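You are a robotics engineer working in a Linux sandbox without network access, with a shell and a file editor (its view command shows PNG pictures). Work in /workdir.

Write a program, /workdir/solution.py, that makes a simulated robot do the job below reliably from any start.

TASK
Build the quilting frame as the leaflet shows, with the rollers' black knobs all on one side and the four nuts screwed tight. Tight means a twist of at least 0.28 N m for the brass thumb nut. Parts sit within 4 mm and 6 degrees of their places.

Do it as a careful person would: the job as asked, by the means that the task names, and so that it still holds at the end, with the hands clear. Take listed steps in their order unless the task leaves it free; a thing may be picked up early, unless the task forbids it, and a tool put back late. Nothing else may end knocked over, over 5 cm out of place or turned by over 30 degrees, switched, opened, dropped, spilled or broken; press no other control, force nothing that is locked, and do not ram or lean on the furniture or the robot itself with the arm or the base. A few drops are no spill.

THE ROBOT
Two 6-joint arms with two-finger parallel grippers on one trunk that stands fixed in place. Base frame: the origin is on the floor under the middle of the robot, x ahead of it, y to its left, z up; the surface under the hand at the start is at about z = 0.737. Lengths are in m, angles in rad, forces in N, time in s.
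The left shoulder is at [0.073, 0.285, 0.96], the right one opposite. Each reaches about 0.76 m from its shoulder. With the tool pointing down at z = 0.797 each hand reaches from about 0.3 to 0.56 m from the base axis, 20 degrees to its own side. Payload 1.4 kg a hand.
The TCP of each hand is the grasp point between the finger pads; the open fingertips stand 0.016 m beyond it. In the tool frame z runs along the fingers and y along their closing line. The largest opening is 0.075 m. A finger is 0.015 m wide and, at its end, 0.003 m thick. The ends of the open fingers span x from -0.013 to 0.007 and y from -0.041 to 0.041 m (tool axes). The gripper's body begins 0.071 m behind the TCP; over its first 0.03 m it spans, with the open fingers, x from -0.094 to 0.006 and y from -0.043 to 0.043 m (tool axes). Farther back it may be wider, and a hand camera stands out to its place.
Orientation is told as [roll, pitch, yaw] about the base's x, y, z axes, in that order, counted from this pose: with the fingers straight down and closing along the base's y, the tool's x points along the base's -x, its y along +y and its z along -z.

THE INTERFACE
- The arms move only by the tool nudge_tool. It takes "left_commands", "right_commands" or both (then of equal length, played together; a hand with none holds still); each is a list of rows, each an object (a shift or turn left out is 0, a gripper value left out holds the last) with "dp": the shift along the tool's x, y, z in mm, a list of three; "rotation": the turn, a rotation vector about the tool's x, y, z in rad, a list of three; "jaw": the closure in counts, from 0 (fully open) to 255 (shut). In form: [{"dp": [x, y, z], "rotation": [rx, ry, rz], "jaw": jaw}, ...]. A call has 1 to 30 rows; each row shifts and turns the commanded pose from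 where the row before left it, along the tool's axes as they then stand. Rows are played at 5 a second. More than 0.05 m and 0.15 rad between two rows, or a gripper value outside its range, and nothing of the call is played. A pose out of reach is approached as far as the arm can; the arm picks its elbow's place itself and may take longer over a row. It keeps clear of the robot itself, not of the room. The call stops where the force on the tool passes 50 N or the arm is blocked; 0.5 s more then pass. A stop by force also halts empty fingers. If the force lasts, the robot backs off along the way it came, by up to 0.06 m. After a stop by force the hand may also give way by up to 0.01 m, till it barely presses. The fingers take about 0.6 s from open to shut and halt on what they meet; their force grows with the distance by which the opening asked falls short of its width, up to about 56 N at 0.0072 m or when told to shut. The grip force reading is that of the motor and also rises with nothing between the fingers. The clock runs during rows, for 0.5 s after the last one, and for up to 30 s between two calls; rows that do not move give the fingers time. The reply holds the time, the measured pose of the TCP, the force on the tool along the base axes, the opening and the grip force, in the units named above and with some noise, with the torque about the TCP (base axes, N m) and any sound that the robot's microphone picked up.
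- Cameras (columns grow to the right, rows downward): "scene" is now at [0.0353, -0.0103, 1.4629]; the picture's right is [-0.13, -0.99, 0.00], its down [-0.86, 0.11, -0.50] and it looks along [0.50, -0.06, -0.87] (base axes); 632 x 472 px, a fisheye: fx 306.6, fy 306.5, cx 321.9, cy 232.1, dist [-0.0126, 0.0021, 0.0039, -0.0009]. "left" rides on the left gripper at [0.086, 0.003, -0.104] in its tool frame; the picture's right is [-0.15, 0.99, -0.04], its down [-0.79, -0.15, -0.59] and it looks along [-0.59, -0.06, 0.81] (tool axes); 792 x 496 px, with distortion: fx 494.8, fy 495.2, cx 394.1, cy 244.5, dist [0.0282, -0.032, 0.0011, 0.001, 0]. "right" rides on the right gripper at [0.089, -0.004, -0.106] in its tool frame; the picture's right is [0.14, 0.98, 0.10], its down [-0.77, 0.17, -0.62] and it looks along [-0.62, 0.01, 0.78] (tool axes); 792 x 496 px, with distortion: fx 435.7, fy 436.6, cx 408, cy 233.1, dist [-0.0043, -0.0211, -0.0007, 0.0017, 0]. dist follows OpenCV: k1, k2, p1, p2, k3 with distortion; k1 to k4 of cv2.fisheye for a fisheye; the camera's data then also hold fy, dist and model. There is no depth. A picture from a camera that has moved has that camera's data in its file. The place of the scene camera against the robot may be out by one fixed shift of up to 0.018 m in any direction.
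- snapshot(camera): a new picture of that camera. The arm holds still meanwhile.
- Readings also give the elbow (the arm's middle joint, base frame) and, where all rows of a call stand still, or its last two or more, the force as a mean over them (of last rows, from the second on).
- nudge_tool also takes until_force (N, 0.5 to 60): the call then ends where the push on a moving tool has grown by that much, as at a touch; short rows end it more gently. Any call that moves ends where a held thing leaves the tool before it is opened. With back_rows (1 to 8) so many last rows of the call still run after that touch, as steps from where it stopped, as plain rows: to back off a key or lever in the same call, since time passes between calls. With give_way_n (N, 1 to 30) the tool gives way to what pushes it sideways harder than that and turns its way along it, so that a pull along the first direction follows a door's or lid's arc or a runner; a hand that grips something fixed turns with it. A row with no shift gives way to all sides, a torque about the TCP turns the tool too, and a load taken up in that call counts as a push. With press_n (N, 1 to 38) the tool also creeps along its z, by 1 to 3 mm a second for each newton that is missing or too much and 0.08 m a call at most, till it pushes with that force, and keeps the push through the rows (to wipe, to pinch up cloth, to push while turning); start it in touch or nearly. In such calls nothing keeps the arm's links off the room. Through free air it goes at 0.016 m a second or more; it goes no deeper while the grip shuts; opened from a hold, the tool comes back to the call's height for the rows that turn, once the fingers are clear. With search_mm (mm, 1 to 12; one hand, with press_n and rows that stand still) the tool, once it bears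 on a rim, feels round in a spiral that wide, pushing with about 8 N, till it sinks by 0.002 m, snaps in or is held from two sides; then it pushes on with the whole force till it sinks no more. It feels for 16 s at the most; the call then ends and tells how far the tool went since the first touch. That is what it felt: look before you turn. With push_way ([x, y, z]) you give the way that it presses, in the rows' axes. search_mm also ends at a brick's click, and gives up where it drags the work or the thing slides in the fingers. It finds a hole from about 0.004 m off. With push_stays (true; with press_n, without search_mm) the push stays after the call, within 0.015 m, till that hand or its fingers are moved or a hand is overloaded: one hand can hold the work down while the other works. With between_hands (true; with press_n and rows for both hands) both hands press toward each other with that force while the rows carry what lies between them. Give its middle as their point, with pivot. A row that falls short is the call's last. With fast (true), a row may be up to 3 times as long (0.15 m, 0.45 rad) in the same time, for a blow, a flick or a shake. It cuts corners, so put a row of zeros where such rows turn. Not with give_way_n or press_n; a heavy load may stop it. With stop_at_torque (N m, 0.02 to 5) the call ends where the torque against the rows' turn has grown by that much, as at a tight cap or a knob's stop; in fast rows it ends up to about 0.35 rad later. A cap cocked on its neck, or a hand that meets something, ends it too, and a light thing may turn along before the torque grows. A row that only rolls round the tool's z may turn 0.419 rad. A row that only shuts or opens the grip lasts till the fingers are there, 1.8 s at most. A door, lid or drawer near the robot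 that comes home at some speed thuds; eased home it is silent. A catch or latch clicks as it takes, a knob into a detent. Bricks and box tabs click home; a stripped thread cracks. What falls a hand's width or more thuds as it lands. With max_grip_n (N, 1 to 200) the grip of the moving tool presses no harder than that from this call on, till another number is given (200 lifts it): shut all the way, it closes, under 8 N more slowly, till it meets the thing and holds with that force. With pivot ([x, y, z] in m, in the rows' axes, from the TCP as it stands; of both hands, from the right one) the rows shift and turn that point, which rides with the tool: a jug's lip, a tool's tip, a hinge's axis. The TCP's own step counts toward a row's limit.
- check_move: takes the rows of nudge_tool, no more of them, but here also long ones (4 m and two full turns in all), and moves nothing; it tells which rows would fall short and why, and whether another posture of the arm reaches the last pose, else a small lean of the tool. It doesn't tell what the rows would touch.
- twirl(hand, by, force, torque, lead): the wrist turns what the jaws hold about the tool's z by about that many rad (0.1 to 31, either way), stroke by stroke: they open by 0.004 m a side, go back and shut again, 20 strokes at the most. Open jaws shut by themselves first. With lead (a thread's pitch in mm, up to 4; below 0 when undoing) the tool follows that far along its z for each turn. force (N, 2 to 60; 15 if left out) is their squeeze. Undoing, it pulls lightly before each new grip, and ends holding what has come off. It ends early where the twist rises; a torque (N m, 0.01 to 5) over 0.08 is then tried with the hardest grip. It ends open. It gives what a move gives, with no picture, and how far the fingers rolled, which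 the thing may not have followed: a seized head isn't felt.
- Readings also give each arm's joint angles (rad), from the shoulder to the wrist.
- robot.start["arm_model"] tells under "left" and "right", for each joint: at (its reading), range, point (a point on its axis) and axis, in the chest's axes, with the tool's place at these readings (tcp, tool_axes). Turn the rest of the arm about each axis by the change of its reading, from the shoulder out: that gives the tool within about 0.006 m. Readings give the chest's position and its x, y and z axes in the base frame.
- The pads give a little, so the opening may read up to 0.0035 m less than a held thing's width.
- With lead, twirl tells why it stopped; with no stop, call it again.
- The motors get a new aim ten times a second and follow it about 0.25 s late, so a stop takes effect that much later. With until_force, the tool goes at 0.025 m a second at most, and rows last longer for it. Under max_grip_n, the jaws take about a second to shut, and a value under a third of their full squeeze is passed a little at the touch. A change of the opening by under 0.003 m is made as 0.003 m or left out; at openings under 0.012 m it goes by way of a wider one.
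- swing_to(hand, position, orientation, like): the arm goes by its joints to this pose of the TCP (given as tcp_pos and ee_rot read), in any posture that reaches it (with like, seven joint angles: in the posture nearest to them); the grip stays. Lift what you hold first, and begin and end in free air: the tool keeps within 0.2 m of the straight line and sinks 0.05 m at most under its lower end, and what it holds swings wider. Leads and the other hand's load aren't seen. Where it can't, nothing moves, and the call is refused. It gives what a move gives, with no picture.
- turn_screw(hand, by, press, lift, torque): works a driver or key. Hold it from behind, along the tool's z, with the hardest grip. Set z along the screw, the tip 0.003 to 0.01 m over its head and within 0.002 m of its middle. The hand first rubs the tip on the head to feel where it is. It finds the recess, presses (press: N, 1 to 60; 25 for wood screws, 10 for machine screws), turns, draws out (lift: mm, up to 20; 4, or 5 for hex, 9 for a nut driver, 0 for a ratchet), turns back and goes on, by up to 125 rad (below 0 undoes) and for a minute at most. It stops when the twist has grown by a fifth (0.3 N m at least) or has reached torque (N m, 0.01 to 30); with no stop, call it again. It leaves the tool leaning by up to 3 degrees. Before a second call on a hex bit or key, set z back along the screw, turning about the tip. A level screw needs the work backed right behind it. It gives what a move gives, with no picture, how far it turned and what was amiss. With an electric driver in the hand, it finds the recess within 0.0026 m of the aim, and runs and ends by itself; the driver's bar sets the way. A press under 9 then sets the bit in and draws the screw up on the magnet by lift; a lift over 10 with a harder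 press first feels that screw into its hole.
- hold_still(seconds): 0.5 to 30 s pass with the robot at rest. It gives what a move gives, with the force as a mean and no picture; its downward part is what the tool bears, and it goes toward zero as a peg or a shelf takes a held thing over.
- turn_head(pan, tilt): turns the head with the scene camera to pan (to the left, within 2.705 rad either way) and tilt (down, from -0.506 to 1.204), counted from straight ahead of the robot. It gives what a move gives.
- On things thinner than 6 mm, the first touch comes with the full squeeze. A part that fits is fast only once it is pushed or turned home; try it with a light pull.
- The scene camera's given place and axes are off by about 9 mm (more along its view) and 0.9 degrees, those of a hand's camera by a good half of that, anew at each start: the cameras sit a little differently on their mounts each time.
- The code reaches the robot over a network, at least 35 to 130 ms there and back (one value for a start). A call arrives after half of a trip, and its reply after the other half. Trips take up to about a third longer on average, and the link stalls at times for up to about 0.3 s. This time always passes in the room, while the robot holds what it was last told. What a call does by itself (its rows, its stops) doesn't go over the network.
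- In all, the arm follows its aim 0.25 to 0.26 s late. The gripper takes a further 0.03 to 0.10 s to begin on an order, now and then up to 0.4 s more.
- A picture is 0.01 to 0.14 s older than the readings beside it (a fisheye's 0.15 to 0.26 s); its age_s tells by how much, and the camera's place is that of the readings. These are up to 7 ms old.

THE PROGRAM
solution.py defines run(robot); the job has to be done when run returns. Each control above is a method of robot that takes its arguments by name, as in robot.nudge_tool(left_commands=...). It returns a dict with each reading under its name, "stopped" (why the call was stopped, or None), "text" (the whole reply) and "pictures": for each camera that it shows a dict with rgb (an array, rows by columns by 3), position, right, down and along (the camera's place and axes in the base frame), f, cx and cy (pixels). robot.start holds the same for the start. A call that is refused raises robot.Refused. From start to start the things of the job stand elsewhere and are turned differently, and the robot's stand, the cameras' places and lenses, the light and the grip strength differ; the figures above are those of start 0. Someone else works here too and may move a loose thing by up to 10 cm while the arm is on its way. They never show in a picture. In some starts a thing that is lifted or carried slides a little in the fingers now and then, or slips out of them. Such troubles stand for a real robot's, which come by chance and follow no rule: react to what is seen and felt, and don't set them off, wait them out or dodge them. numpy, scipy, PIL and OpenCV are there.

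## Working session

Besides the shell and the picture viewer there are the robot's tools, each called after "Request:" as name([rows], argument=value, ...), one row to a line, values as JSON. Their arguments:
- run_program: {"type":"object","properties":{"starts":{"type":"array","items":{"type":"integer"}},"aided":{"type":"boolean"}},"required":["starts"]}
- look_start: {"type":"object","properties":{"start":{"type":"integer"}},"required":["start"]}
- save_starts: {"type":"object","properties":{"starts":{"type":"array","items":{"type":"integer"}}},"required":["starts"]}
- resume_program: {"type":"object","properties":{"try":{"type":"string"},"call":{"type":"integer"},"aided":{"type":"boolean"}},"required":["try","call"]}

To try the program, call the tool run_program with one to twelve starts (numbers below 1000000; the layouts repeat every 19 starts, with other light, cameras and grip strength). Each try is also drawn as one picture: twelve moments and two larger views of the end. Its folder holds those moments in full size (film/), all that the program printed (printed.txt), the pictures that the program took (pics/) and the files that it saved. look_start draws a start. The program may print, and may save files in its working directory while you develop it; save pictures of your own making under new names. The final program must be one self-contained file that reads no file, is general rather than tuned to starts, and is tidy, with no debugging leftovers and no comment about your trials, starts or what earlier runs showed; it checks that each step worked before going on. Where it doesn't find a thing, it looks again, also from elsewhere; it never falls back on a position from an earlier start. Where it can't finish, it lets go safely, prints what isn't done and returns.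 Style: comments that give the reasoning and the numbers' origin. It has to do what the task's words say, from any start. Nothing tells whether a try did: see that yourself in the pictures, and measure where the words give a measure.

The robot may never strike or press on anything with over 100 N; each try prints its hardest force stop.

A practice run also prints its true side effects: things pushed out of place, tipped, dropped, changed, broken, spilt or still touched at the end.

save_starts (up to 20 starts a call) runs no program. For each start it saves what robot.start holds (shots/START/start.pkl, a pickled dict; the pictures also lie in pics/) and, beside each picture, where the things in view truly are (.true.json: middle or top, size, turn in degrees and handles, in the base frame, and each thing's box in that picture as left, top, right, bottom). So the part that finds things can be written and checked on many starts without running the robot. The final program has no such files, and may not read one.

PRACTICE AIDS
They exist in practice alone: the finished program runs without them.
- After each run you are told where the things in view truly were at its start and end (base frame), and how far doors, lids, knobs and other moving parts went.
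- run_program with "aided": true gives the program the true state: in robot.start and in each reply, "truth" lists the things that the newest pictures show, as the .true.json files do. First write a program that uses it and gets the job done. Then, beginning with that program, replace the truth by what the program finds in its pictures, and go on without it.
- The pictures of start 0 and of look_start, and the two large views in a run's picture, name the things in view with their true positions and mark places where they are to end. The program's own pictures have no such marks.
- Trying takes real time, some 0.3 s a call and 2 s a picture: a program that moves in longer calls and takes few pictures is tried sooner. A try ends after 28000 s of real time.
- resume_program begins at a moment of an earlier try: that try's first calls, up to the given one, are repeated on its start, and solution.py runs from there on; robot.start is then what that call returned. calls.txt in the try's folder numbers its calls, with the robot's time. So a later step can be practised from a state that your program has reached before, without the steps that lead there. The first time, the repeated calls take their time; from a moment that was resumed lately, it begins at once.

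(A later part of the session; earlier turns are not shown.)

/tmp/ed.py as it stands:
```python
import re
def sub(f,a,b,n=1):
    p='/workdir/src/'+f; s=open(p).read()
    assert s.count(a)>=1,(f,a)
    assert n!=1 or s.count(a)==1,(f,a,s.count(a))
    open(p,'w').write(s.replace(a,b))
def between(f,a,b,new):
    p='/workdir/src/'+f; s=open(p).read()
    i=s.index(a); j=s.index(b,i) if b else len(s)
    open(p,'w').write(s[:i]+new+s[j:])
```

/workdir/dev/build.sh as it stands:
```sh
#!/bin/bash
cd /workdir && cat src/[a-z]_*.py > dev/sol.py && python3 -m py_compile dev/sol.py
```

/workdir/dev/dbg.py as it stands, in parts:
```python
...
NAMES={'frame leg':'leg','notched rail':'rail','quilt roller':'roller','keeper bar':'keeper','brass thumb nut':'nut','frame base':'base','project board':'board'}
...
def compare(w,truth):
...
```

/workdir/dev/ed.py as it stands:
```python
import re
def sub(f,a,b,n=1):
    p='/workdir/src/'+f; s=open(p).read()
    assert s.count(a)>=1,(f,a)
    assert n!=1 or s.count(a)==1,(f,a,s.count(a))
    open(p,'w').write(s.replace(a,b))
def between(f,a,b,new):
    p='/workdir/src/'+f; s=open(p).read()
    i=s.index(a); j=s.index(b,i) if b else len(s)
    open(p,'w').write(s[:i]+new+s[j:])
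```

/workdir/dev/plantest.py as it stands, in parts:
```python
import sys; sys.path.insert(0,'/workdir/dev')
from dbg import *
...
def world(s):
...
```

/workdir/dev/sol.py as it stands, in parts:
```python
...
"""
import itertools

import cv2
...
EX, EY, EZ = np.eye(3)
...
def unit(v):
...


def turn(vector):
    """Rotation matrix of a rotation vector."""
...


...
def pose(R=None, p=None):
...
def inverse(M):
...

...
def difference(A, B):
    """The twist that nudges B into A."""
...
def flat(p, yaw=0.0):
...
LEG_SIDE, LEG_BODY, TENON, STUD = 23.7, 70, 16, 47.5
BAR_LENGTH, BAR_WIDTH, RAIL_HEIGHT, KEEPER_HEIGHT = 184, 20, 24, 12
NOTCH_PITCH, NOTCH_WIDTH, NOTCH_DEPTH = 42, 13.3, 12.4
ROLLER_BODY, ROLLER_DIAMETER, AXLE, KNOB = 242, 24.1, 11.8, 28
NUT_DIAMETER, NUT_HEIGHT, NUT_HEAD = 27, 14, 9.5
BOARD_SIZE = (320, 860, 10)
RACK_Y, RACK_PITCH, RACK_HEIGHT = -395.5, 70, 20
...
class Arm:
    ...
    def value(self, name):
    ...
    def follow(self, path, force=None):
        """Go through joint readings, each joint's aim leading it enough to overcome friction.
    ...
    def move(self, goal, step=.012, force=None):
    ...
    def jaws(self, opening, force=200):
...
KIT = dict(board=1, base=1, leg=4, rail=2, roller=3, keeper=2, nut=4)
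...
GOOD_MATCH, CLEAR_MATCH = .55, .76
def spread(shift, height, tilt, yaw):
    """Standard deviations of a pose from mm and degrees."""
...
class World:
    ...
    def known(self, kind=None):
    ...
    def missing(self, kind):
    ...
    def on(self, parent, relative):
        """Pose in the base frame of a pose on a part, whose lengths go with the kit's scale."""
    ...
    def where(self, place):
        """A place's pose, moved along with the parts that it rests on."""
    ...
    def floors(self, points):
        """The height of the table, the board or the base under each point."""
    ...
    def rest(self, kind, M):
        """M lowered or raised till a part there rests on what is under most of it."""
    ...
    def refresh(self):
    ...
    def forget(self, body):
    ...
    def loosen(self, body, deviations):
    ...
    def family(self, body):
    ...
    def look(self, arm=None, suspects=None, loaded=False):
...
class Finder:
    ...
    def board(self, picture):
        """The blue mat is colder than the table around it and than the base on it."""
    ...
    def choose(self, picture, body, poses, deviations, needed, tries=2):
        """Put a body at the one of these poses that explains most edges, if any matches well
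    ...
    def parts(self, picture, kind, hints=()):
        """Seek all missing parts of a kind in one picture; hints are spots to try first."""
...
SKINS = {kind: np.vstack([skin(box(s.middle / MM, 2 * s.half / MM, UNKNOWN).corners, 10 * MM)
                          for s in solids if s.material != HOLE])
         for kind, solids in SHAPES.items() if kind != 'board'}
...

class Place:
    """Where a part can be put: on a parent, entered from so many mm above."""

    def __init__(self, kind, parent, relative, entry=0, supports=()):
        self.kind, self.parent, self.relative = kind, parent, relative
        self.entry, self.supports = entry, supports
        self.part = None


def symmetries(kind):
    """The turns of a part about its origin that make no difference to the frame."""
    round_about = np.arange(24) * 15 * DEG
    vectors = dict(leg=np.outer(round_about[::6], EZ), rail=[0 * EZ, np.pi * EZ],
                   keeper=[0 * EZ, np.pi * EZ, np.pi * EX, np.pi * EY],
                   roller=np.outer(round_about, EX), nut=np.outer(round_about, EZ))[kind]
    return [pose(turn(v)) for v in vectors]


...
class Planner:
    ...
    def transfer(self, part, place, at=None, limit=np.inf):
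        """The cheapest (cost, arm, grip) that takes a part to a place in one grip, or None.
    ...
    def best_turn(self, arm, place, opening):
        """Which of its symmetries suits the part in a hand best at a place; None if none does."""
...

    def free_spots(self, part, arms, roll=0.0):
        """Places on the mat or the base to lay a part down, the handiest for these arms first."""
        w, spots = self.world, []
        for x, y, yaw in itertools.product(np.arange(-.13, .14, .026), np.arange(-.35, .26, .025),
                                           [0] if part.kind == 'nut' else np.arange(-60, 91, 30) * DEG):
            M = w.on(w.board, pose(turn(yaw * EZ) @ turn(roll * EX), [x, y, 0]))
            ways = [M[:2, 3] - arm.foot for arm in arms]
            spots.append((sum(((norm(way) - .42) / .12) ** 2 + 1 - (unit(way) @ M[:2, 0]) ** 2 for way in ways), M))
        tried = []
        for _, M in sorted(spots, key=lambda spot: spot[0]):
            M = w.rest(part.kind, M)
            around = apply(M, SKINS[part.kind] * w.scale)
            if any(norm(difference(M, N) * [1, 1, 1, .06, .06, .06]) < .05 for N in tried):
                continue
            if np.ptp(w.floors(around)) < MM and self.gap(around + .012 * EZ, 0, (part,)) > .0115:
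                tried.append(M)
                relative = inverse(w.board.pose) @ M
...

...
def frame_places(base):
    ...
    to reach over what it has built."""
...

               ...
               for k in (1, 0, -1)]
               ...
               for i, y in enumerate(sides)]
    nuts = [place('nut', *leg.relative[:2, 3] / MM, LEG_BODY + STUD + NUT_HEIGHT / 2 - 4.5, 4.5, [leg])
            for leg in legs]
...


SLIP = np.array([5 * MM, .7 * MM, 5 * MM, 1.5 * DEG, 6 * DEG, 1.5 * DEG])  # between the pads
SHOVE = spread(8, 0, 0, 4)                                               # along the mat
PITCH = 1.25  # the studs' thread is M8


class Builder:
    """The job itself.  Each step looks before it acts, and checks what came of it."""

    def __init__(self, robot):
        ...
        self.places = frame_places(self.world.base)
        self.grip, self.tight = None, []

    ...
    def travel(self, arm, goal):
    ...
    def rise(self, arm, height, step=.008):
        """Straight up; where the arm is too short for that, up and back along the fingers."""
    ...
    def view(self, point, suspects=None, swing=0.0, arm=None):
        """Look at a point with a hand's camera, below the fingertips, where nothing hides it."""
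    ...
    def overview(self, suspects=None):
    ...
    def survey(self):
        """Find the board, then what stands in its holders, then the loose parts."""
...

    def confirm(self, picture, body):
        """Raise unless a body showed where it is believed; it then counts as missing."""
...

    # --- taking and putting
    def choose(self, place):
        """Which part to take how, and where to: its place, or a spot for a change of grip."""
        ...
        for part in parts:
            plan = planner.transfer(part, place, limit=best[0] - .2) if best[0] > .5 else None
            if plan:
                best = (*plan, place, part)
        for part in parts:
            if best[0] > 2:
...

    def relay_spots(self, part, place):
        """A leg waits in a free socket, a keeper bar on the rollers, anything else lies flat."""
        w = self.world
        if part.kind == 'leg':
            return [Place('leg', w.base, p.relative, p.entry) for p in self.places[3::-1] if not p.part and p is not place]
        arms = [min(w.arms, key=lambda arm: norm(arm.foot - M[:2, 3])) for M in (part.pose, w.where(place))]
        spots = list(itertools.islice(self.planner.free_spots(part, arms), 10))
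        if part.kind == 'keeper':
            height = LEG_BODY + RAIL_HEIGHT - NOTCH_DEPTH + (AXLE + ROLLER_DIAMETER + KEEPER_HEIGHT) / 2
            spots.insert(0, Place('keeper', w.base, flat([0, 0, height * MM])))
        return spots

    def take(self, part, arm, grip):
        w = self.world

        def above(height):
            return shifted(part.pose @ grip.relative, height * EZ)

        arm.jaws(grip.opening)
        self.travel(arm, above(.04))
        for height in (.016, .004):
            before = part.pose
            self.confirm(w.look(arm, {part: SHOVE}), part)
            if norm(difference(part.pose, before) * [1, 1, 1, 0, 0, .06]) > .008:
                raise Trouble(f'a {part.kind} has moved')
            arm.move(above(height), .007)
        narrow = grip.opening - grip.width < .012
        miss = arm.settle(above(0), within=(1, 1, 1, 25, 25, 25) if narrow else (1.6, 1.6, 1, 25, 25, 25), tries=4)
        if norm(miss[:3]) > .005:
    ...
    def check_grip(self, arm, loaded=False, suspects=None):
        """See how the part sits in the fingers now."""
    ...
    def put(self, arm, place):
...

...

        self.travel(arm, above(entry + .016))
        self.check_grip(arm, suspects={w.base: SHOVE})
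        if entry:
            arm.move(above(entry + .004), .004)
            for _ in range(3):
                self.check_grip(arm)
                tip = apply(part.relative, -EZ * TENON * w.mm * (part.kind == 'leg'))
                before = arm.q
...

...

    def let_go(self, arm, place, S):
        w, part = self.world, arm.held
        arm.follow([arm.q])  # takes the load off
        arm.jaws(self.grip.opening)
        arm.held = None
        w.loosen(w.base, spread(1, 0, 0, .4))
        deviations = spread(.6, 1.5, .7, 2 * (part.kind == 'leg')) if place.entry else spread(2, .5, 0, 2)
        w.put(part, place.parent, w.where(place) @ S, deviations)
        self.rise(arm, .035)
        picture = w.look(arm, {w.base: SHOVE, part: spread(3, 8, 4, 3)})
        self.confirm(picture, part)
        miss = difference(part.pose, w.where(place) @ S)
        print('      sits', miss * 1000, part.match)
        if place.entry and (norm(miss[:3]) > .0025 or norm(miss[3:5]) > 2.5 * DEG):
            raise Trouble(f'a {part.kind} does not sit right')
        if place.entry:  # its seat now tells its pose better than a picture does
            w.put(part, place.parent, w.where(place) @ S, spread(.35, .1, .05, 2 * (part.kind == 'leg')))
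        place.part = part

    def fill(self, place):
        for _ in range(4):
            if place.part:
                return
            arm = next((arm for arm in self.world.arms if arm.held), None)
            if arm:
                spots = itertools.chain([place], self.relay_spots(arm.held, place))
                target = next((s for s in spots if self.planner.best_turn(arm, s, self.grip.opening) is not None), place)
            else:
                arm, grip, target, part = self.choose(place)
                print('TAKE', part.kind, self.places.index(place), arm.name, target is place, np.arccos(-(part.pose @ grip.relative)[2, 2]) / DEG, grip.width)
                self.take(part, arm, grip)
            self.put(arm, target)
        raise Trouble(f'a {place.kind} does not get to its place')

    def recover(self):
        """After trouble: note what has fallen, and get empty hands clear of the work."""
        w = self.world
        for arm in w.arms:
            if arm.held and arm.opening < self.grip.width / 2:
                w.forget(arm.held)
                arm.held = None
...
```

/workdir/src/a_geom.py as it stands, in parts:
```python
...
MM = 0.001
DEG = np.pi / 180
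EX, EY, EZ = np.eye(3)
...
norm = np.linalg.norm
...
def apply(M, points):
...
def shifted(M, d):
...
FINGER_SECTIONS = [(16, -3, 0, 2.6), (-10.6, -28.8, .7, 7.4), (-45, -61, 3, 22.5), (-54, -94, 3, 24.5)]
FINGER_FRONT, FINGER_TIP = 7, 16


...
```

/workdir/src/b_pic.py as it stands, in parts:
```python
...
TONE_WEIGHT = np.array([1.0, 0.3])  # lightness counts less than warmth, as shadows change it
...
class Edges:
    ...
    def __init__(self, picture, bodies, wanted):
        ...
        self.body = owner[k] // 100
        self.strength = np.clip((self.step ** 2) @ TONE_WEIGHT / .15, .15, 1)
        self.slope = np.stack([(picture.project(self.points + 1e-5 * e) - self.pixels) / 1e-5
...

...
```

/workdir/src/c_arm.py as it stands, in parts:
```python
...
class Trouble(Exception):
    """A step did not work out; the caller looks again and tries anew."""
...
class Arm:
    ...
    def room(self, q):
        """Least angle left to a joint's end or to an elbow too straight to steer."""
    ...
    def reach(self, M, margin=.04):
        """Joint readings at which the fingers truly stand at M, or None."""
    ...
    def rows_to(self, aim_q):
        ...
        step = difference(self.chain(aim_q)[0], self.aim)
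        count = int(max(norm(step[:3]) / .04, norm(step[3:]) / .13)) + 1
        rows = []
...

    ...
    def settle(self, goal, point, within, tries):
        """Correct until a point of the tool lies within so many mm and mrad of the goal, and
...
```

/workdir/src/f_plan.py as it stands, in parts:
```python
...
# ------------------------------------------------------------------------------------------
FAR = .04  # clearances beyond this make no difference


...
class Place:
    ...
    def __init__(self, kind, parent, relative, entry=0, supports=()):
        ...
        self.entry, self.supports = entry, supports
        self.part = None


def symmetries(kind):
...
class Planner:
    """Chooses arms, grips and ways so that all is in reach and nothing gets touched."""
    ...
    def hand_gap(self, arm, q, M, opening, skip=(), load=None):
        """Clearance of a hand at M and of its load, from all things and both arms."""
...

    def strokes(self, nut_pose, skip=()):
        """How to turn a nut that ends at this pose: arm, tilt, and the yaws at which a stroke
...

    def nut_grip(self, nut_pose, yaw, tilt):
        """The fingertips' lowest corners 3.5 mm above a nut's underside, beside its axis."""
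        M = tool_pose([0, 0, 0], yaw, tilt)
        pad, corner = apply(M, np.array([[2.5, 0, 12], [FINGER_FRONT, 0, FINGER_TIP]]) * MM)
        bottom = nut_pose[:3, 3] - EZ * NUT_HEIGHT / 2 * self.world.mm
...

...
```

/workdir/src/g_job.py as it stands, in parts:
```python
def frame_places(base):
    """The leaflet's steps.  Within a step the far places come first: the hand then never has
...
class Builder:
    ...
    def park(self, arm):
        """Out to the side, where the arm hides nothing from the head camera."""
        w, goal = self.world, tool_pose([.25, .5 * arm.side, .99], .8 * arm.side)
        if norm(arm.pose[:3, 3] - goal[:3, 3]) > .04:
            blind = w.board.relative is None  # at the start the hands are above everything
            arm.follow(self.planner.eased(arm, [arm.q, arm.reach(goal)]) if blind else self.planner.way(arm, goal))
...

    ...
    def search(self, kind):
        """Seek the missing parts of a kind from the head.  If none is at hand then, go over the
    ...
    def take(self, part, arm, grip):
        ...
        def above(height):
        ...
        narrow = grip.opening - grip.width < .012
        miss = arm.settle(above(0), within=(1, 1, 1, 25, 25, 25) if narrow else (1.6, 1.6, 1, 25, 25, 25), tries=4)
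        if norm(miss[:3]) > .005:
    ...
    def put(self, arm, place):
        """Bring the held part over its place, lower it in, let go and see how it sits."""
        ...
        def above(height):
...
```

View /workdir/pics/a.png

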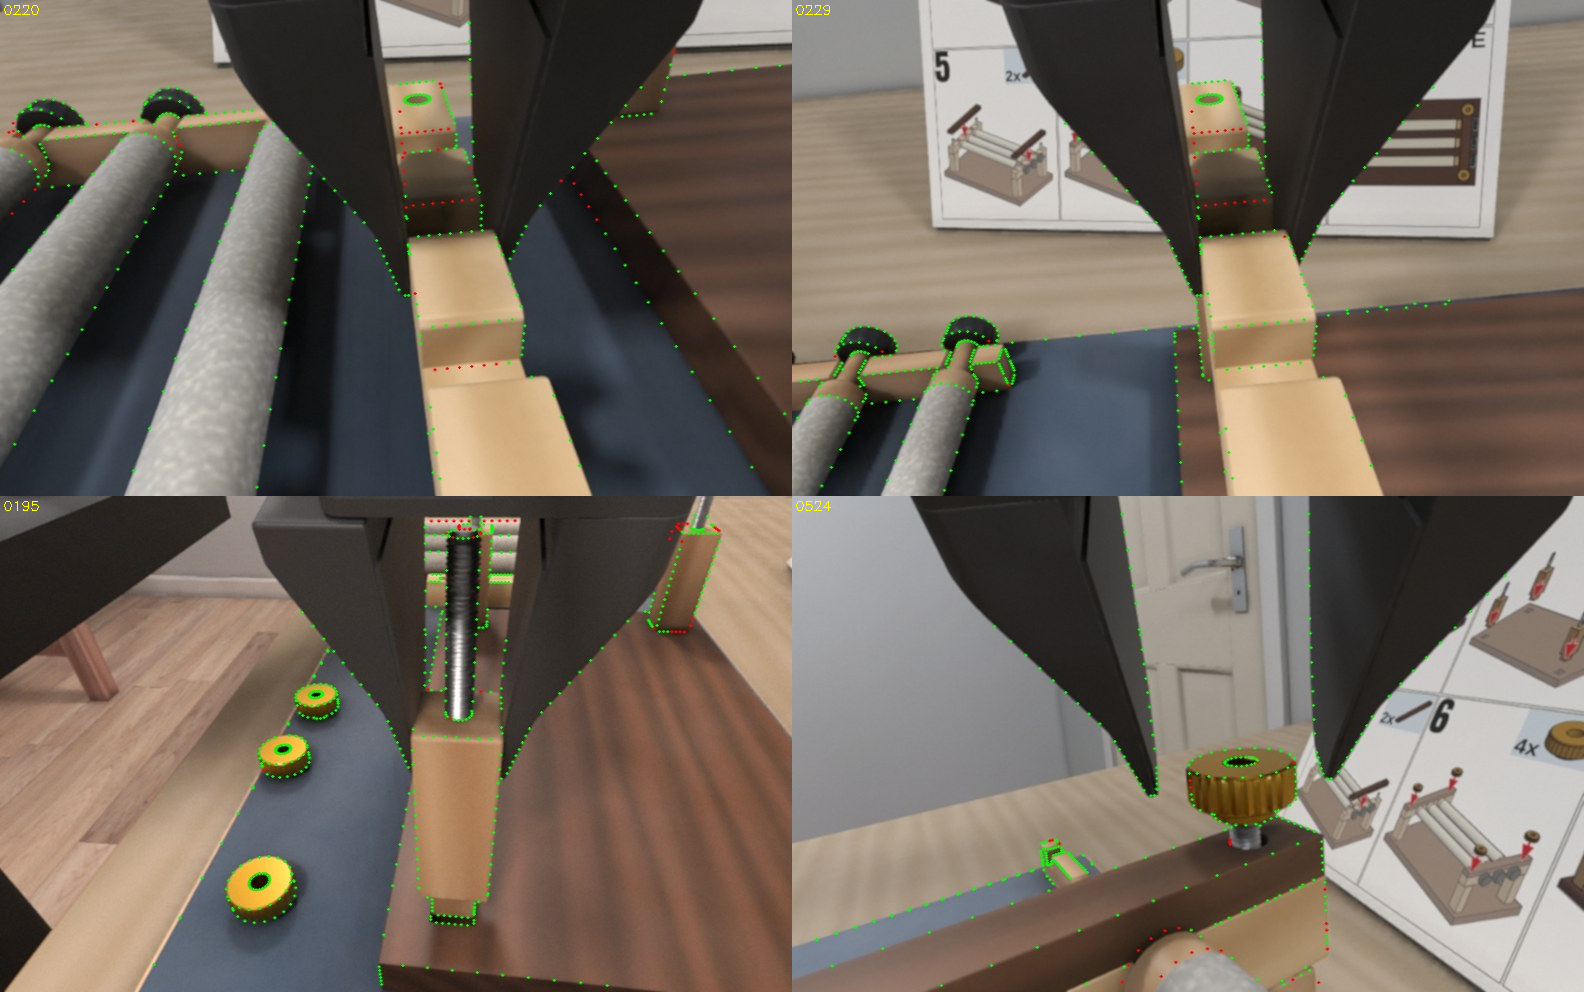

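```bash
cd /workdir; cat > /tmp/e1.py <<'E'
import sys; sys.path.insert(0,'/workdir/dev')
from ed import *
sub('b_pic.py',"self.strength = np.clip((self.step ** 2) @ TONE_WEIGHT / .15, .15, 1)",
"""# How surely each should show; a crease within one material is often lit alike on both sides.
        self.strength = np.clip((self.step ** 2) @ TONE_WEIGHT / .15, .15, np.where(self.unlike, 1, .3))""")
sub('c_arm.py',"norm(step[3:]) / .13)) + 1","norm(step[3:]) / .14)) + 1")
sub('f_plan.py',"""        self.part = None

""","""        self.part, self.tight = None, False

""")
between('f_plan.py',"    def strokes(self","    def nut_grip",'''    def strokes(self, nut, seat):
        """How to turn a nut down to its seat: arm, tilt, and the yaws at which a stroke begins and
        ends.  Far studs take a tilted hand, which keeps the elbow bent enough to steer well."""
        best = (-np.inf, None)
        for arm, tilt in itertools.product(self.world.arms, np.arange(10, 56, 5) * DEG):
            out, run = seat[:2, 3] - arm.foot, []
            for yaw in np.arctan2(out[1], out[0]) + np.arange(-100, 101, 5) * DEG:
                M = self.nut_grip(seat, yaw, tilt)
                strain = self.strain(arm, M, .012)
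                if strain > 1.2 or self.hand_gap(arm, arm.reach(M), M, NUT_OPENING, (nut,)) < 0:
                    run = []
                    continue
                run = [(start, max(worst, strain)) for start, worst in run] + [(yaw, strain)]
                for start, worst in run[:-8]:
                    merit = np.log(yaw - start) - worst - .3 * tilt
                    if merit > best[0]:
                        best = merit, (arm, tilt, yaw, start)
        if best[1] is None:
            raise Trouble('no hand can turn a nut on this stud')
        return best[1]

''')
sub('f_plan.py',"FAR = .04  # clearances beyond this make no difference","FAR = .04            # clearances beyond this make no difference\nNUT_OPENING = .042   # leaves 8 mm on each side of a nut while the hand swings back")
sub('g_job.py',"miss = arm.settle(above(0), within=(1, 1, 1, 25, 25, 25) if narrow else (1.6, 1.6, 1, 25, 25, 25), tries=4)",
 "miss = arm.settle(above(0), PADS, (1, 1, 1, 25, 25, 25) if narrow else (1.6, 1.6, 1, 25, 25, 25), tries=4)")
sub('a_geom.py',"FINGER_FRONT, FINGER_TIP = 7, 16","FINGER_FRONT, FINGER_TIP = 7, 16\nPADS = np.array([2.5, 0, 12]) * MM  # the middle of the pads' ends")
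sub('f_plan.py',"pad, corner = apply(M, np.array([[2.5, 0, 12], [FINGER_FRONT, 0, FINGER_TIP]]) * MM)","pad, corner = apply(M, [PADS, np.array([FINGER_FRONT, 0, FINGER_TIP]) * MM])")
E
python3 /tmp/e1.py; bash dev/build.sh
cat > dev/stroketest.py <<'E'
import sys; sys.path.insert(0,'/workdir/dev')
from plantest import *
for s in map(int,sys.argv[1:]):
    w,T,st=world(s); park(w); P=Planner(w); t0=time.time(); done=[]; out='%d'%s
    for pl in frame_places(w.base):
        b=[x for x in w.bodies if x.kind==pl.kind and x not in done][0]
        w.put(b,w.base,w.where(pl),np.zeros(6)); done.append(b)
        if pl.kind=='nut':
            M=shifted(b.pose,-EZ*7*w.mm); w.put(b,w.base,M,np.zeros(6)); a,t,y0,y1=P.strokes(b,M)
            qs=[a.reach(P.nut_grip(M,y,t)) for y in np.linspace(y0,y1,9)]
            out+=' [D%d %s t%d %d span %d bend %.2f room %.2f]'%(min(norm(M[:2,3]-x.foot) for x in w.arms)*1000,a and a.name[0],t/DEG+.5,y0/DEG,(y0-y1)/DEG+.5,min(q[2]-a.crook for q in qs),min(a.room(q) for q in qs))
    print(out,'%.0fs'%(time.time()-t0),flush=True)
E
python3 dev/stroketest.py $(seq 0 18)
```

```text
0 [D464 l t10 66 span 180 bend 0.77 room 0.25] [D438 r t10 121 span 200 bend 0.99 room 0.31] [D334 l t10 67 span 200 bend 1.60 room 0.36] [D316 r t10 132 span 200 bend 1.69 room 0.36] 13s
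1 [D596 l t45 28 span 80 bend 0.70 room 0.25] [D627 r t55 60 span 50 bend 0.73 room 0.26] [D455 l t10 83 span 200 bend 0.87 room 0.26] [D491 r t35 101 span 150 bend 0.76 room 0.28] 6s
2 [D553 l t50 46 span 120 bend 0.75 room 0.27] [D566 r t50 78 span 110 bend 0.77 room 0.28] [D412 l t10 83 span 200 bend 1.17 room 0.35] [D443 r t10 131 span 200 bend 0.95 room 0.29] 8s
3 [D537 l t45 46 span 120 bend 0.76 room 0.28] [D557 r t45 78 span 110 bend 0.69 room 0.25] [D397 l t10 83 span 200 bend 1.23 room 0.35] [D434 r t10 132 span 200 bend 0.98 room 0.27] 8s
4 [D601 l t50 27 span 90 bend 0.68 room 0.24] [D619 r t50 51 span 70 bend 0.72 room 0.26] [D474 l t20 50 span 150 bend 0.77 room 0.28] [D482 r t25 94 span 150 bend 0.74 room 0.27] 6s
5 [D622 l t50 -6 span 50 bend 0.67 room 0.23] [D570 r t45 62 span 100 bend 0.70 room 0.25] [D485 l t35 48 span 150 bend 0.77 room 0.28] [D434 r t10 117 span 200 bend 0.99 room 0.28] 6s
6 [D541 l t45 47 span 120 bend 0.76 room 0.28] [D576 r t45 73 span 100 bend 0.67 room 0.24] [D402 l t10 83 span 200 bend 1.24 room 0.35] [D447 r t10 130 span 200 bend 0.92 room 0.28] 8s
7 [D514 l t45 60 span 140 bend 0.76 room 0.28] [D567 r t50 83 span 110 bend 0.78 room 0.29] [D376 l t10 88 span 200 bend 1.41 room 0.35] [D452 r t10 137 span 200 bend 0.91 room 0.29] 9s
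8 [D589 l t45 20 span 80 bend 0.73 room 0.26] [D563 r t45 64 span 100 bend 0.77 room 0.28] [D453 l t10 64 span 180 bend 0.84 room 0.25] [D426 r t10 120 span 200 bend 1.05 room 0.30] 7s
9 [D564 l t50 46 span 110 bend 0.76 room 0.28] [D605 r t50 65 span 80 bend 0.75 room 0.27] [D423 l t10 89 span 200 bend 1.07 room 0.31] [D485 r t30 108 span 150 bend 0.73 room 0.27] 7s
10 [D575 l t50 50 span 110 bend 0.70 room 0.25] [D655 l t55 -6 span 45 bend 0.73 room 0.27] [D437 l t10 93 span 200 bend 1.02 room 0.33] [D537 l t50 31 span 130 bend 0.75 room 0.28] 6s
11 [D564 l t45 30 span 100 bend 0.78 room 0.29] [D539 r t45 75 span 120 bend 0.78 room 0.29] [D423 l t10 74 span 200 bend 1.09 room 0.34] [D400 r t10 122 span 200 bend 1.24 room 0.35] 8s
12 [D570 l t45 38 span 100 bend 0.72 room 0.26] [D617 r t50 57 span 55 bend 0.74 room 0.27] [D432 l t10 84 span 200 bend 1.02 room 0.30] [D486 r t30 103 span 150 bend 0.74 room 0.27] 6s
13 [D530 l t45 56 span 120 bend 0.82 room 0.31] [D610 l t55 -8 span 65 bend 0.74 room 0.27] [D383 l t10 94 span 200 bend 1.31 room 0.35] [D486 l t35 37 span 150 bend 0.75 room 0.27] 8s
14 [D563 l t45 34 span 100 bend 0.77 room 0.28] [D564 r t50 75 span 110 bend 0.76 room 0.28] [D426 l t10 79 span 200 bend 1.04 room 0.30] [D438 r t10 127 span 200 bend 0.96 room 0.26] 7s
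15 [D556 l t45 49 span 110 bend 0.75 room 0.27] [D620 r t55 67 span 60 bend 0.79 room 0.29] [D413 l t10 92 span 200 bend 1.16 room 0.35] [D500 r t35 105 span 140 bend 0.77 room 0.28] 7s
16 [D445 l t10 91 span 200 bend 0.90 room 0.24] [D529 r t45 96 span 130 bend 0.70 room 0.25] [D301 l t10 86 span 200 bend 1.72 room 0.36] [D407 r t10 141 span 200 bend 1.17 room 0.34] 11s
17 [D547 l t45 40 span 110 bend 0.79 room 0.30] [D584 r t45 65 span 90 bend 0.66 room 0.23] [D408 l t10 78 span 200 bend 1.16 room 0.34] [D443 r t10 125 span 200 bend 0.91 room 0.24] 7s
18 [D480 l t20 57 span 150 bend 0.74 room 0.27] [D480 r t25 105 span 160 bend 0.73 room 0.26] [D345 l t10 77 span 200 bend 1.55 room 0.35] [D369 r t10 137 span 200 bend 1.43 room 0.35] 12s
```

```bash
cd /workdir; cat > /tmp/e2.py <<'E'
import sys; sys.path.insert(0,'/workdir/dev')
from ed import *
sub('f_plan.py',"merit = np.log(yaw - start) - worst - .3 * tilt","merit = np.log(yaw - start) - .6 * worst - .3 * tilt")
between('f_plan.py',"class Place:","def symmetries",'''class Place:
    """Where a part can be put: on a parent, entered from so many mm above.  A part that is set
    down on an edge then falls over to its landing."""

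    def __init__(self, kind, parent, relative, entry=0, supports=(), landing=None):
        self.kind, self.parent, self.relative = kind, parent, relative
        self.entry, self.supports, self.landing = entry, supports, landing or self
        self.part, self.tight = None, False

    @property
    def done(self):
        return self.tight if self.kind == 'nut' else self.part is not None


''')
between('f_plan.py',"    def free_spots","    def strokes",'''    def free_spots(self, part, arms, roll, short=0.0):
        """Places on the mat or the base to lay a part down, the handiest for these arms first.
        It is to lie rolled by an angle about its x axis, and may be let go short of that."""
        w, spots = self.world, []

        def place(M, landing=None):
            relative = inverse(w.board.pose) @ M
            return Place(part.kind, w.board, pose(relative[:3, :3], relative[:3, 3] / w.scale), landing=landing)

        yaws = np.arange(-150, 181, 30) if roll or short else [0] if part.kind == 'nut' else np.arange(-60, 91, 30)
        for x, y, yaw in itertools.product(np.arange(-.13, .14, .026), np.arange(-.35, .26, .025), yaws):
            M = w.on(w.board, pose(turn(yaw * DEG * EZ) @ turn(roll * EX), [x, y, 0]))
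            ways, along = [M[:2, 3] - arm.foot for arm in arms], M[:2, 2 if part.kind in ('leg', 'nut') else 0]
            spots.append((sum(((norm(way) - .42) / .12) ** 2 + 1 - (unit(way) @ along) ** 2 for way in ways), M))
        tried = []
        for _, M in sorted(spots, key=lambda spot: spot[0]):
            M = w.rest(part.kind, M)
            around = apply(M, SKINS[part.kind] * w.scale)
            if any(norm(difference(M, N) * [1, 1, 1, .06, .06, .06]) < .05 for N in tried):
                continue
            if np.ptp(w.floors(around)) < MM and self.gap(around + .012 * EZ, 0, (part,)) > .0115:
                tried.append(M)
                # On its edge a part is let go 6 mm high, which the lower finger needs to open.
                tipped = shifted(w.rest(part.kind, M @ pose(turn(short * EX))), .006 * EZ)
                yield place(tipped, place(M)) if short else place(M)

    def relay(self, part, place, spots, limit):
        """The cheapest (cost, arm, grip, spot) to pass a part on by way of some spot, or None.
        A spot from which it takes yet more steps is dear, the more so the less upright."""
        best = None
        for spot in spots:
            first = self.transfer(part, spot, limit=limit)
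            if first:
                lies = self.world.where(spot.landing)
                second = self.transfer(part, place, lies, limit - first[0]) or [20 - 10 * lies[2, 2]]
                if first[0] + second[0] < limit:
                    limit = first[0] + second[0]
                    best = (limit, *first[1:], spot)
                if second[0] < .7:
                    break
        return best

''')
sub('g_job.py',"NUT_HEIGHT / 2 - 4.5, 4.5, [leg])","NUT_HEIGHT / 2 - NUT_ENTRY, NUT_ENTRY, [leg])")
sub('a_geom.py',"NUT_DIAMETER, NUT_HEIGHT, NUT_HEAD = 27, 14, 9.5","NUT_DIAMETER, NUT_HEIGHT, NUT_HEAD = 27, 14, 9.5\nNUT_ENTRY, PITCH = 3, 1.25  # how far a nut slips over its stud before the M8 thread takes")
between('g_job.py',"PITCH = 1.25","class Builder",'''

class Screwing:
    """Turns a nut with the fingers: the hand swings round the stud, opens and swings back.
    The robot's own twirl would need the hand upright, which the far studs do not allow."""

    def __init__(self, world, planner, place):
        self.world, self.planner, self.place, self.nut = world, planner, place, place.part
        self.arm, self.tilt, self.first, self.last = planner.strokes(self.nut, self.seat())
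        self.middle = self.yaw = (self.first + self.last) / 2
        self.unseen = np.inf  # how far the nut has been turned since the last picture

    def seat(self):
        way = STUD - NUT_ENTRY - RAIL_HEIGHT - KEEPER_HEIGHT
        return shifted(self.world.where(self.place), -way * self.world.mm * EZ)

    def gap(self):
        return (self.nut.pose - self.seat())[2, 3]

    def hold(self, yaw):
        return self.planner.nut_grip(self.nut.pose, yaw, self.tilt)

    def swing(self, yaw, force=None):
        """Round the stud to a yaw; returns the torque that is read about the vertical."""
        yaws = np.linspace(self.yaw, yaw, int(abs(yaw - self.yaw) / .125) + 2)[1:]
        path = [self.arm.reach(self.hold(y), .01) for y in yaws]
        if any(q is None for q in path):
            raise Trouble('a nut has got out of reach')
        self.arm.follow(path, force)
        self.yaw = yaw
        return self.arm.value('moment')[2]

    def grasp(self, yaw, force):
        w, arm = self.world, self.arm
        self.swing(yaw)
        for _ in range(3):
            if self.unseen > 150 * DEG:
                w.loosen(w.base, spread(.4, 0, 0, .1))  # it creeps on the mat
                w.look(arm)
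                self.unseen = 0.0
            arm.settle(self.hold(yaw), PADS, (1.8, 1.8, 1.8, 40, 40, 80), tries=3)
            arm.jaws(0, force)
            if -.004 < arm.opening - NUT_DIAMETER * w.mm < .002:
                return
            arm.jaws(NUT_OPENING)
            self.unseen = np.inf
        raise Trouble('the grip missed a nut on its stud')

    def stroke(self, push):
        """The gentle grip lets the pads slide before they drag the frame, and at the seat."""
        self.grasp(self.first, 12)
        self.swing(self.last, -push * EZ)
        self.arm.jaws(NUT_OPENING)
        self.unseen += self.first - self.last
        sunk = PITCH * MM * (self.first - self.last) / (2 * np.pi)
        self.nut.relative = shifted(self.nut.relative, -EZ * np.clip(self.gap(), 0, sunk))
        self.world.loosen(self.nut, spread(0, .4 * sunk / MM, 0, 0))
        self.world.refresh()
        return sunk

    def tighten(self, force):
        """A short, firm stroke in steps of 5 degrees, each of which adds about 0.07 N m.  Returns
        the twist reached: the torque read, less the joints' friction as felt with open jaws."""
        yaws = self.middle + np.arange(25, -26, -5) * DEG
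        yaws = yaws[(yaws < self.first + DEG) & (yaws > self.last - DEG)]
        self.swing(yaws[0])
        friction = np.median([self.swing(yaw) for yaw in yaws[2::2]])
        self.unseen = np.inf
        self.grasp(yaws[0], force)
        twists = [0.0]
        for yaw in yaws[1:]:
            twists.append(self.swing(yaw, 0 * EZ) - friction)
            if sorted(twists)[-2] > TWIST:  # twice, as one reading may be a stray
                break
        print('      twist', force, round(friction, 2), np.round(twists, 2).tolist(), 'gap', round(self.gap() * 1000, 1))
        self.arm.follow([self.arm.q], 0 * EZ)
        self.arm.jaws(NUT_OPENING)
        return sorted(twists)[-2]

    def drive(self):
        """Down to the seat, then tight."""
        left = self.gap()
        for i in itertools.count():
            seated = self.gap() < .3 * MM or left < -1.5 * MM
            left -= self.stroke(3 if i < 2 else 1)  # a push of 3 N starts the thread
            print('      stroke', i, round(self.gap() * 1000, 1), round(left * 1000, 1))
            if seated:
                break
        for force in (40, 200, 200):
            twist = self.tighten(force)
            if twist > TWIST:
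                break
            if twist < TWIST / 3:  # not at the seat yet
                for _ in range(int(np.pi / (self.first - self.last)) + 1):
                    self.stroke(1)
        if twist < TWIST - .05:
            raise Trouble(f'a nut took a twist of only {twist:.2f} N m')
        if self.gap() > .002:
            raise Trouble('a nut is stuck above its seat')


''')
sub('g_job.py',"SHOVE = spread(8, 0, 0, 4)                                               # along the mat\n",
"SHOVE = spread(8, 0, 0, 4)                                               # along the mat\nTWIST = .4  # N m: the 0.28 that is asked, and enough to spare for the reading's error\n")
sub('g_job.py',"self.grip, self.tight = None, []","self.grip = None")
between('g_job.py',"    def confirm","    # --- taking and putting",'''    def confirm(self, part, seek):
        """Raise unless a part showed in the last picture, or does from elsewhere within seek of
        where it is believed; it then counts as missing."""
        if part.match < GOOD_MATCH:
            self.view(part.pose[:3, 3], {self.world.base: SHOVE, part: seek}, swing=.4)
        if part.match < GOOD_MATCH - .05 and part.seen > 8:
            self.world.forget(part)
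            raise Trouble(f'a {part.kind} is not where it was expected')

''')
sub('g_job.py','''            self.confirm(w.look(arm, {part: SHOVE}), part)
            if norm(difference(part.pose, before) * [1, 1, 1, 0, 0, .06]) > .008:
''','''            w.look(arm, {part: SHOVE})
            if part.match < GOOD_MATCH - .05 and part.seen > 8:
                w.forget(part)
                raise Trouble(f'a {part.kind} is no longer where it was')
            if norm(difference(part.pose, before) * [1, 1, 1, 0, 0, .06]) > .008:
''')
sub('g_job.py','''            plan = planner.transfer(part, place, limit=best[0] - .2) if best[0] > .5 else None
            if plan:
                best = (*plan, place, part)
''','''            # A part that lies farther off is better kept for a place nearer to it.
            detour = 4 * (norm(part.pose[:3, 3] - goal) - norm(parts[0].pose[:3, 3] - goal))
            plan = planner.transfer(part, place, limit=best[0] - detour) if best[0] > .5 else None
            if plan:
                best = (plan[0] + detour, *plan[1:], place, part)
''')
between('g_job.py',"    def relay_spots","    def take",'''    def relay_spots(self, part, place):
        """Where a part can wait for a new grip: a leg in a free socket, a keeper bar on the rollers,
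        anything on the mat.  What lies on a wrong face is also tipped over by a quarter turn."""
        w, spots = self.world, []
        upward = abs(part.pose[2, 2]) if part.kind == 'keeper' else 1 if part.kind == 'roller' else part.pose[2, 2]
        roll = np.arccos(round(.7 * upward))
        if part.kind == 'leg':
            spots += [Place('leg', w.base, p.relative, p.entry) for p in self.places[3::-1] if not p.part and p is not place]
        if part.kind == 'keeper':
            height = LEG_BODY + RAIL_HEIGHT - NOTCH_DEPTH + (AXLE + ROLLER_DIAMETER + KEEPER_HEIGHT) / 2
            spots.append(Place('keeper', w.base, flat([0, 0, height * MM])))
        ways = [] if part.kind == 'leg' and not roll else [(roll, 0)]
        if roll and part.kind != 'leg':
            ways.insert(0, (roll - np.pi / 2, SHORT_OF_FLAT[part.kind][roll > 2] * DEG))
        arms = [min(w.arms, key=lambda arm: norm(arm.foot - M[:2, 3])) for M in (part.pose, w.where(place))]
        for way in ways:
            spots += itertools.islice(self.planner.free_spots(part, arms[:1] if way[1] else arms, *way), 24 if roll else 10)
        return spots

''')
sub('g_job.py',"TWIST = .4 ","""# How many degrees short of lying upright, or on its side, a part may be let go and still fall
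# that way: some 15 to 20 less than its section's tipping angle.
SHORT_OF_FLAT = dict(keeper=[38], rail=[22, 32], nut=[25, 10])
TWIST = .4 """)
sub('g_job.py',"[roll > 2]","[int(roll > 2)]")
sub('g_job.py','''        self.check_grip(arm, suspects={w.base: SHOVE})
        if entry:
''','''        self.check_grip(arm, suspects={w.base: SHOVE})
        if entry:
            frame = w.family(w.base)
            if sum((b.match - .4) * b.seen for b in frame) < -3:
                raise Trouble('the base is no longer where it was')
''')
between('g_job.py',"    def let_go",None,'''    def let_go(self, arm, place, S):
        w, part = self.world, arm.held
        arm.follow([arm.q], 0 * EZ)  # takes the load off
        arm.jaws(self.grip.opening)
        arm.held = None
        w.loosen(w.base, spread(1, 0, 0, .4))
        deviations = spread(.6, 1.5, .7, 2 * (part.kind == 'leg')) if place.entry else spread(2, .5, 0, 2)
        w.put(part, place.parent, w.where(place.landing) @ S, deviations)
        if place.landing is not place:  # out from under the part, which lies on the lower finger
            arm.move(shifted(arm.pose, -.03 * arm.pose[:3, 2]), .005)
        self.rise(arm, .035)
        seek = spread(3, 8, 4, 3) if place.entry else SHOVE
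        w.look(arm, {w.base: SHOVE, part: seek})
        self.confirm(part, seek)
        if place.entry:
            miss = difference(part.pose, w.where(place) @ S)
            print('      sits', miss * 1000, part.match)
            if norm(miss[:3]) > .0025 or norm(miss[3:5]) > 2.5 * DEG:
                raise Trouble(f'a {part.kind} does not sit right')
            # Its seat now tells its pose better than a picture does.
            w.put(part, place.parent, w.where(place) @ S,
                  spread(.35, .8 if part.kind == 'nut' else .1, .05, 2 * (part.kind == 'leg')))
        place.part = part

    # --- the steps
    def fill(self, place):
        for _ in range(5):
            arm = next((arm for arm in self.world.arms if arm.held), None)
            if arm:
                self.put(arm, self.fitting(arm, [place]) or self.fitting(arm, self.relay_spots(arm.held, place)) or place)
            else:
                arm, grip, target, part = self.choose(place)
                print('TAKE', part.kind, self.places.index(place), arm.name, target is place, np.arccos(-(part.pose @ grip.relative)[2, 2]) / DEG, grip.width)
                self.take(part, arm, grip)
                self.put(arm, target)
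            if place.part:
                return
        raise Trouble(f'a {place.kind} does not get to its place')

    def fitting(self, arm, places):
        """The first of some places at which a hand can put down what it holds."""
        return next((p for p in places if self.planner.best_turn(arm, p, self.grip.opening) is not None), None)

    def screw(self, place):
        w, nut = self.world, place.part
        for arm in w.arms:
            if norm(arm.pose[:3, 3] - nut.pose[:3, 3]) > .1:
                self.park(arm)
        work = Screwing(w, self.planner, place)
        print('SCREW', work.arm.name, np.array([work.tilt, work.first, work.last]) / DEG, work.gap())
        work.arm.jaws(NUT_OPENING)
        self.travel(work.arm, shifted(work.hold(work.yaw), .02 * EZ))
        w.look(work.arm, {w.base: SHOVE})
        if nut.match < GOOD_MATCH - .1:
            place.part = None
            self.confirm(nut, spread(0, 4, 0, 0))
            place.part = nut
            self.travel(work.arm, shifted(work.hold(work.yaw), .02 * EZ))
            work.arm.jaws(NUT_OPENING)
        work.arm.move(work.hold(work.yaw), .005)
        work.drive()
        place.tight = True
        self.rise(work.arm, .035)

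    def recover(self):
        """After trouble: note what has fallen, get the hands clear, and see where the base is."""
        w = self.world
        for arm in w.arms:
            if arm.held and arm.opening < self.grip.width / 2:
                w.forget(arm.held)
                arm.held = None
            if not arm.held and .015 < arm.opening < .03 and arm.value('grip_force') > 5:
                arm.jaws(NUT_OPENING)  # it stopped in mid stroke
            w.refresh()
            for _ in range(2):
                if self.planner.hand_gap(arm, arm.q, arm.pose, arm.opening, load=arm.held) < .01:
                    self.rise(arm, .035, .005)
        self.overview({w.base: spread(40, 0, 0, 8)})

    def build(self):
        """Step by step; each place may fail a number of times before the job is given up."""
        failures, troubled = dict.fromkeys(self.places, 0), False
        self.survey()
        while not all(place.done for place in self.places):
            place = next(place for place in self.places if not place.done)
            try:
                if troubled:
                    self.recover()
                (self.screw if place.part else self.fill)(place)
                troubled = False
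            except Trouble as trouble:
                failures[place] += 1
                if failures[place] > 7:
                    raise
                print(f'Trying again, as {trouble}.')
                troubled = True

    def withdraw(self, arm):
        """Lay down what a hand still holds, and take it clear of the work."""
        w = self.world
        if arm.held:
            place = next(place for place in self.places if not place.done)
            spot = self.fitting(arm, self.relay_spots(arm.held, place)[::-1])
            with contextlib.suppress(Trouble):
                self.put(arm, spot or place)
        if arm.held:  # no spot suits its grip: straight down onto whatever is there
            while self.planner.hand_gap(arm, arm.q, arm.pose, arm.opening, load=arm.held) > .006:
                arm.move(shifted(arm.pose, -.006 * EZ))
                w.refresh()
            arm.jaws(self.grip.opening)
            w.put(arm.held, w.board, arm.held.pose, SHOVE)
            arm.held = None
            self.rise(arm, .04)
        self.park(arm)


def run(robot):
    builder = Builder(robot)
    try:
        builder.build()
    except Trouble as trouble:
        print(f'Giving up, as {trouble}.')
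    for arm in builder.world.arms:
        try:
            builder.withdraw(arm)
        except Trouble as trouble:
            print(f'The {arm.name} hand may not be clear of the work: {trouble}.')
    left = [f'{place.kind} {"tight" if place.part else "in place"}' for place in builder.places if not place.done]
    print('Not done: ' + ', '.join(left) + '.' if left else 'The frame is built and its four nuts are tight.')
''')
sub('a_geom.py',"import itertools\n","import contextlib\nimport itertools\n")
E
python3 /tmp/e2.py; bash dev/build.sh; python3 -m pyflakes dev/sol.py 2>&1 | head
```

```text
python3.13: No module named pyflakes
```

```bash
cd /workdir; cat > /tmp/e3.py <<'E'
import sys; sys.path.insert(0,'/workdir/dev')
from ed import *
sub('g_job.py','''            if not arm.held and .015 < arm.opening < .03 and arm.value('grip_force') > 5:
                arm.jaws(NUT_OPENING)  # it stopped in mid stroke
''','''            if not arm.held and arm.value('grip_force') > 5:  # it stopped while it gripped something
                arm.jaws(arm.opening + .014)
''')
sub('g_job.py','''        if norm(arm.pose[:3, 3] - goal[:3, 3]) > .04:
            blind''','''        if not arm.held and norm(arm.pose[:3, 3] - goal[:3, 3]) > .04:
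            blind''')
sub('g_job.py','"""Out to the side, where the arm hides nothing from the head camera."""','''"""Out to the side, where the arm hides nothing from the head camera.  Not with a part,
        which would fall to the floor if it slipped there."""''')
E
python3 /tmp/e3.py; bash dev/build.sh
cat > solution.py <<'E'
import sys; sys.path.insert(0,'/workdir/dev')
from dbg import *
def run(robot):
    t0=time.time(); print('began',time.strftime('%X'))
    b=start(robot); w=b.world; b.survey()
    print('found',{k:len(w.known(k)) for k in KIT})
    for k in ('rail','keeper'): b.search(k)
    b.overview(); print('found',{k:[round(x.pose[2,2],2) for x in w.known(k)] for k in ('rail','keeper','nut')}); compare(w,[t for t in w.link.robot.truth if t['name'] in NAMES])
    print('ended',time.strftime('%X'),time.process_time())
E
```

```text
(no output)
```

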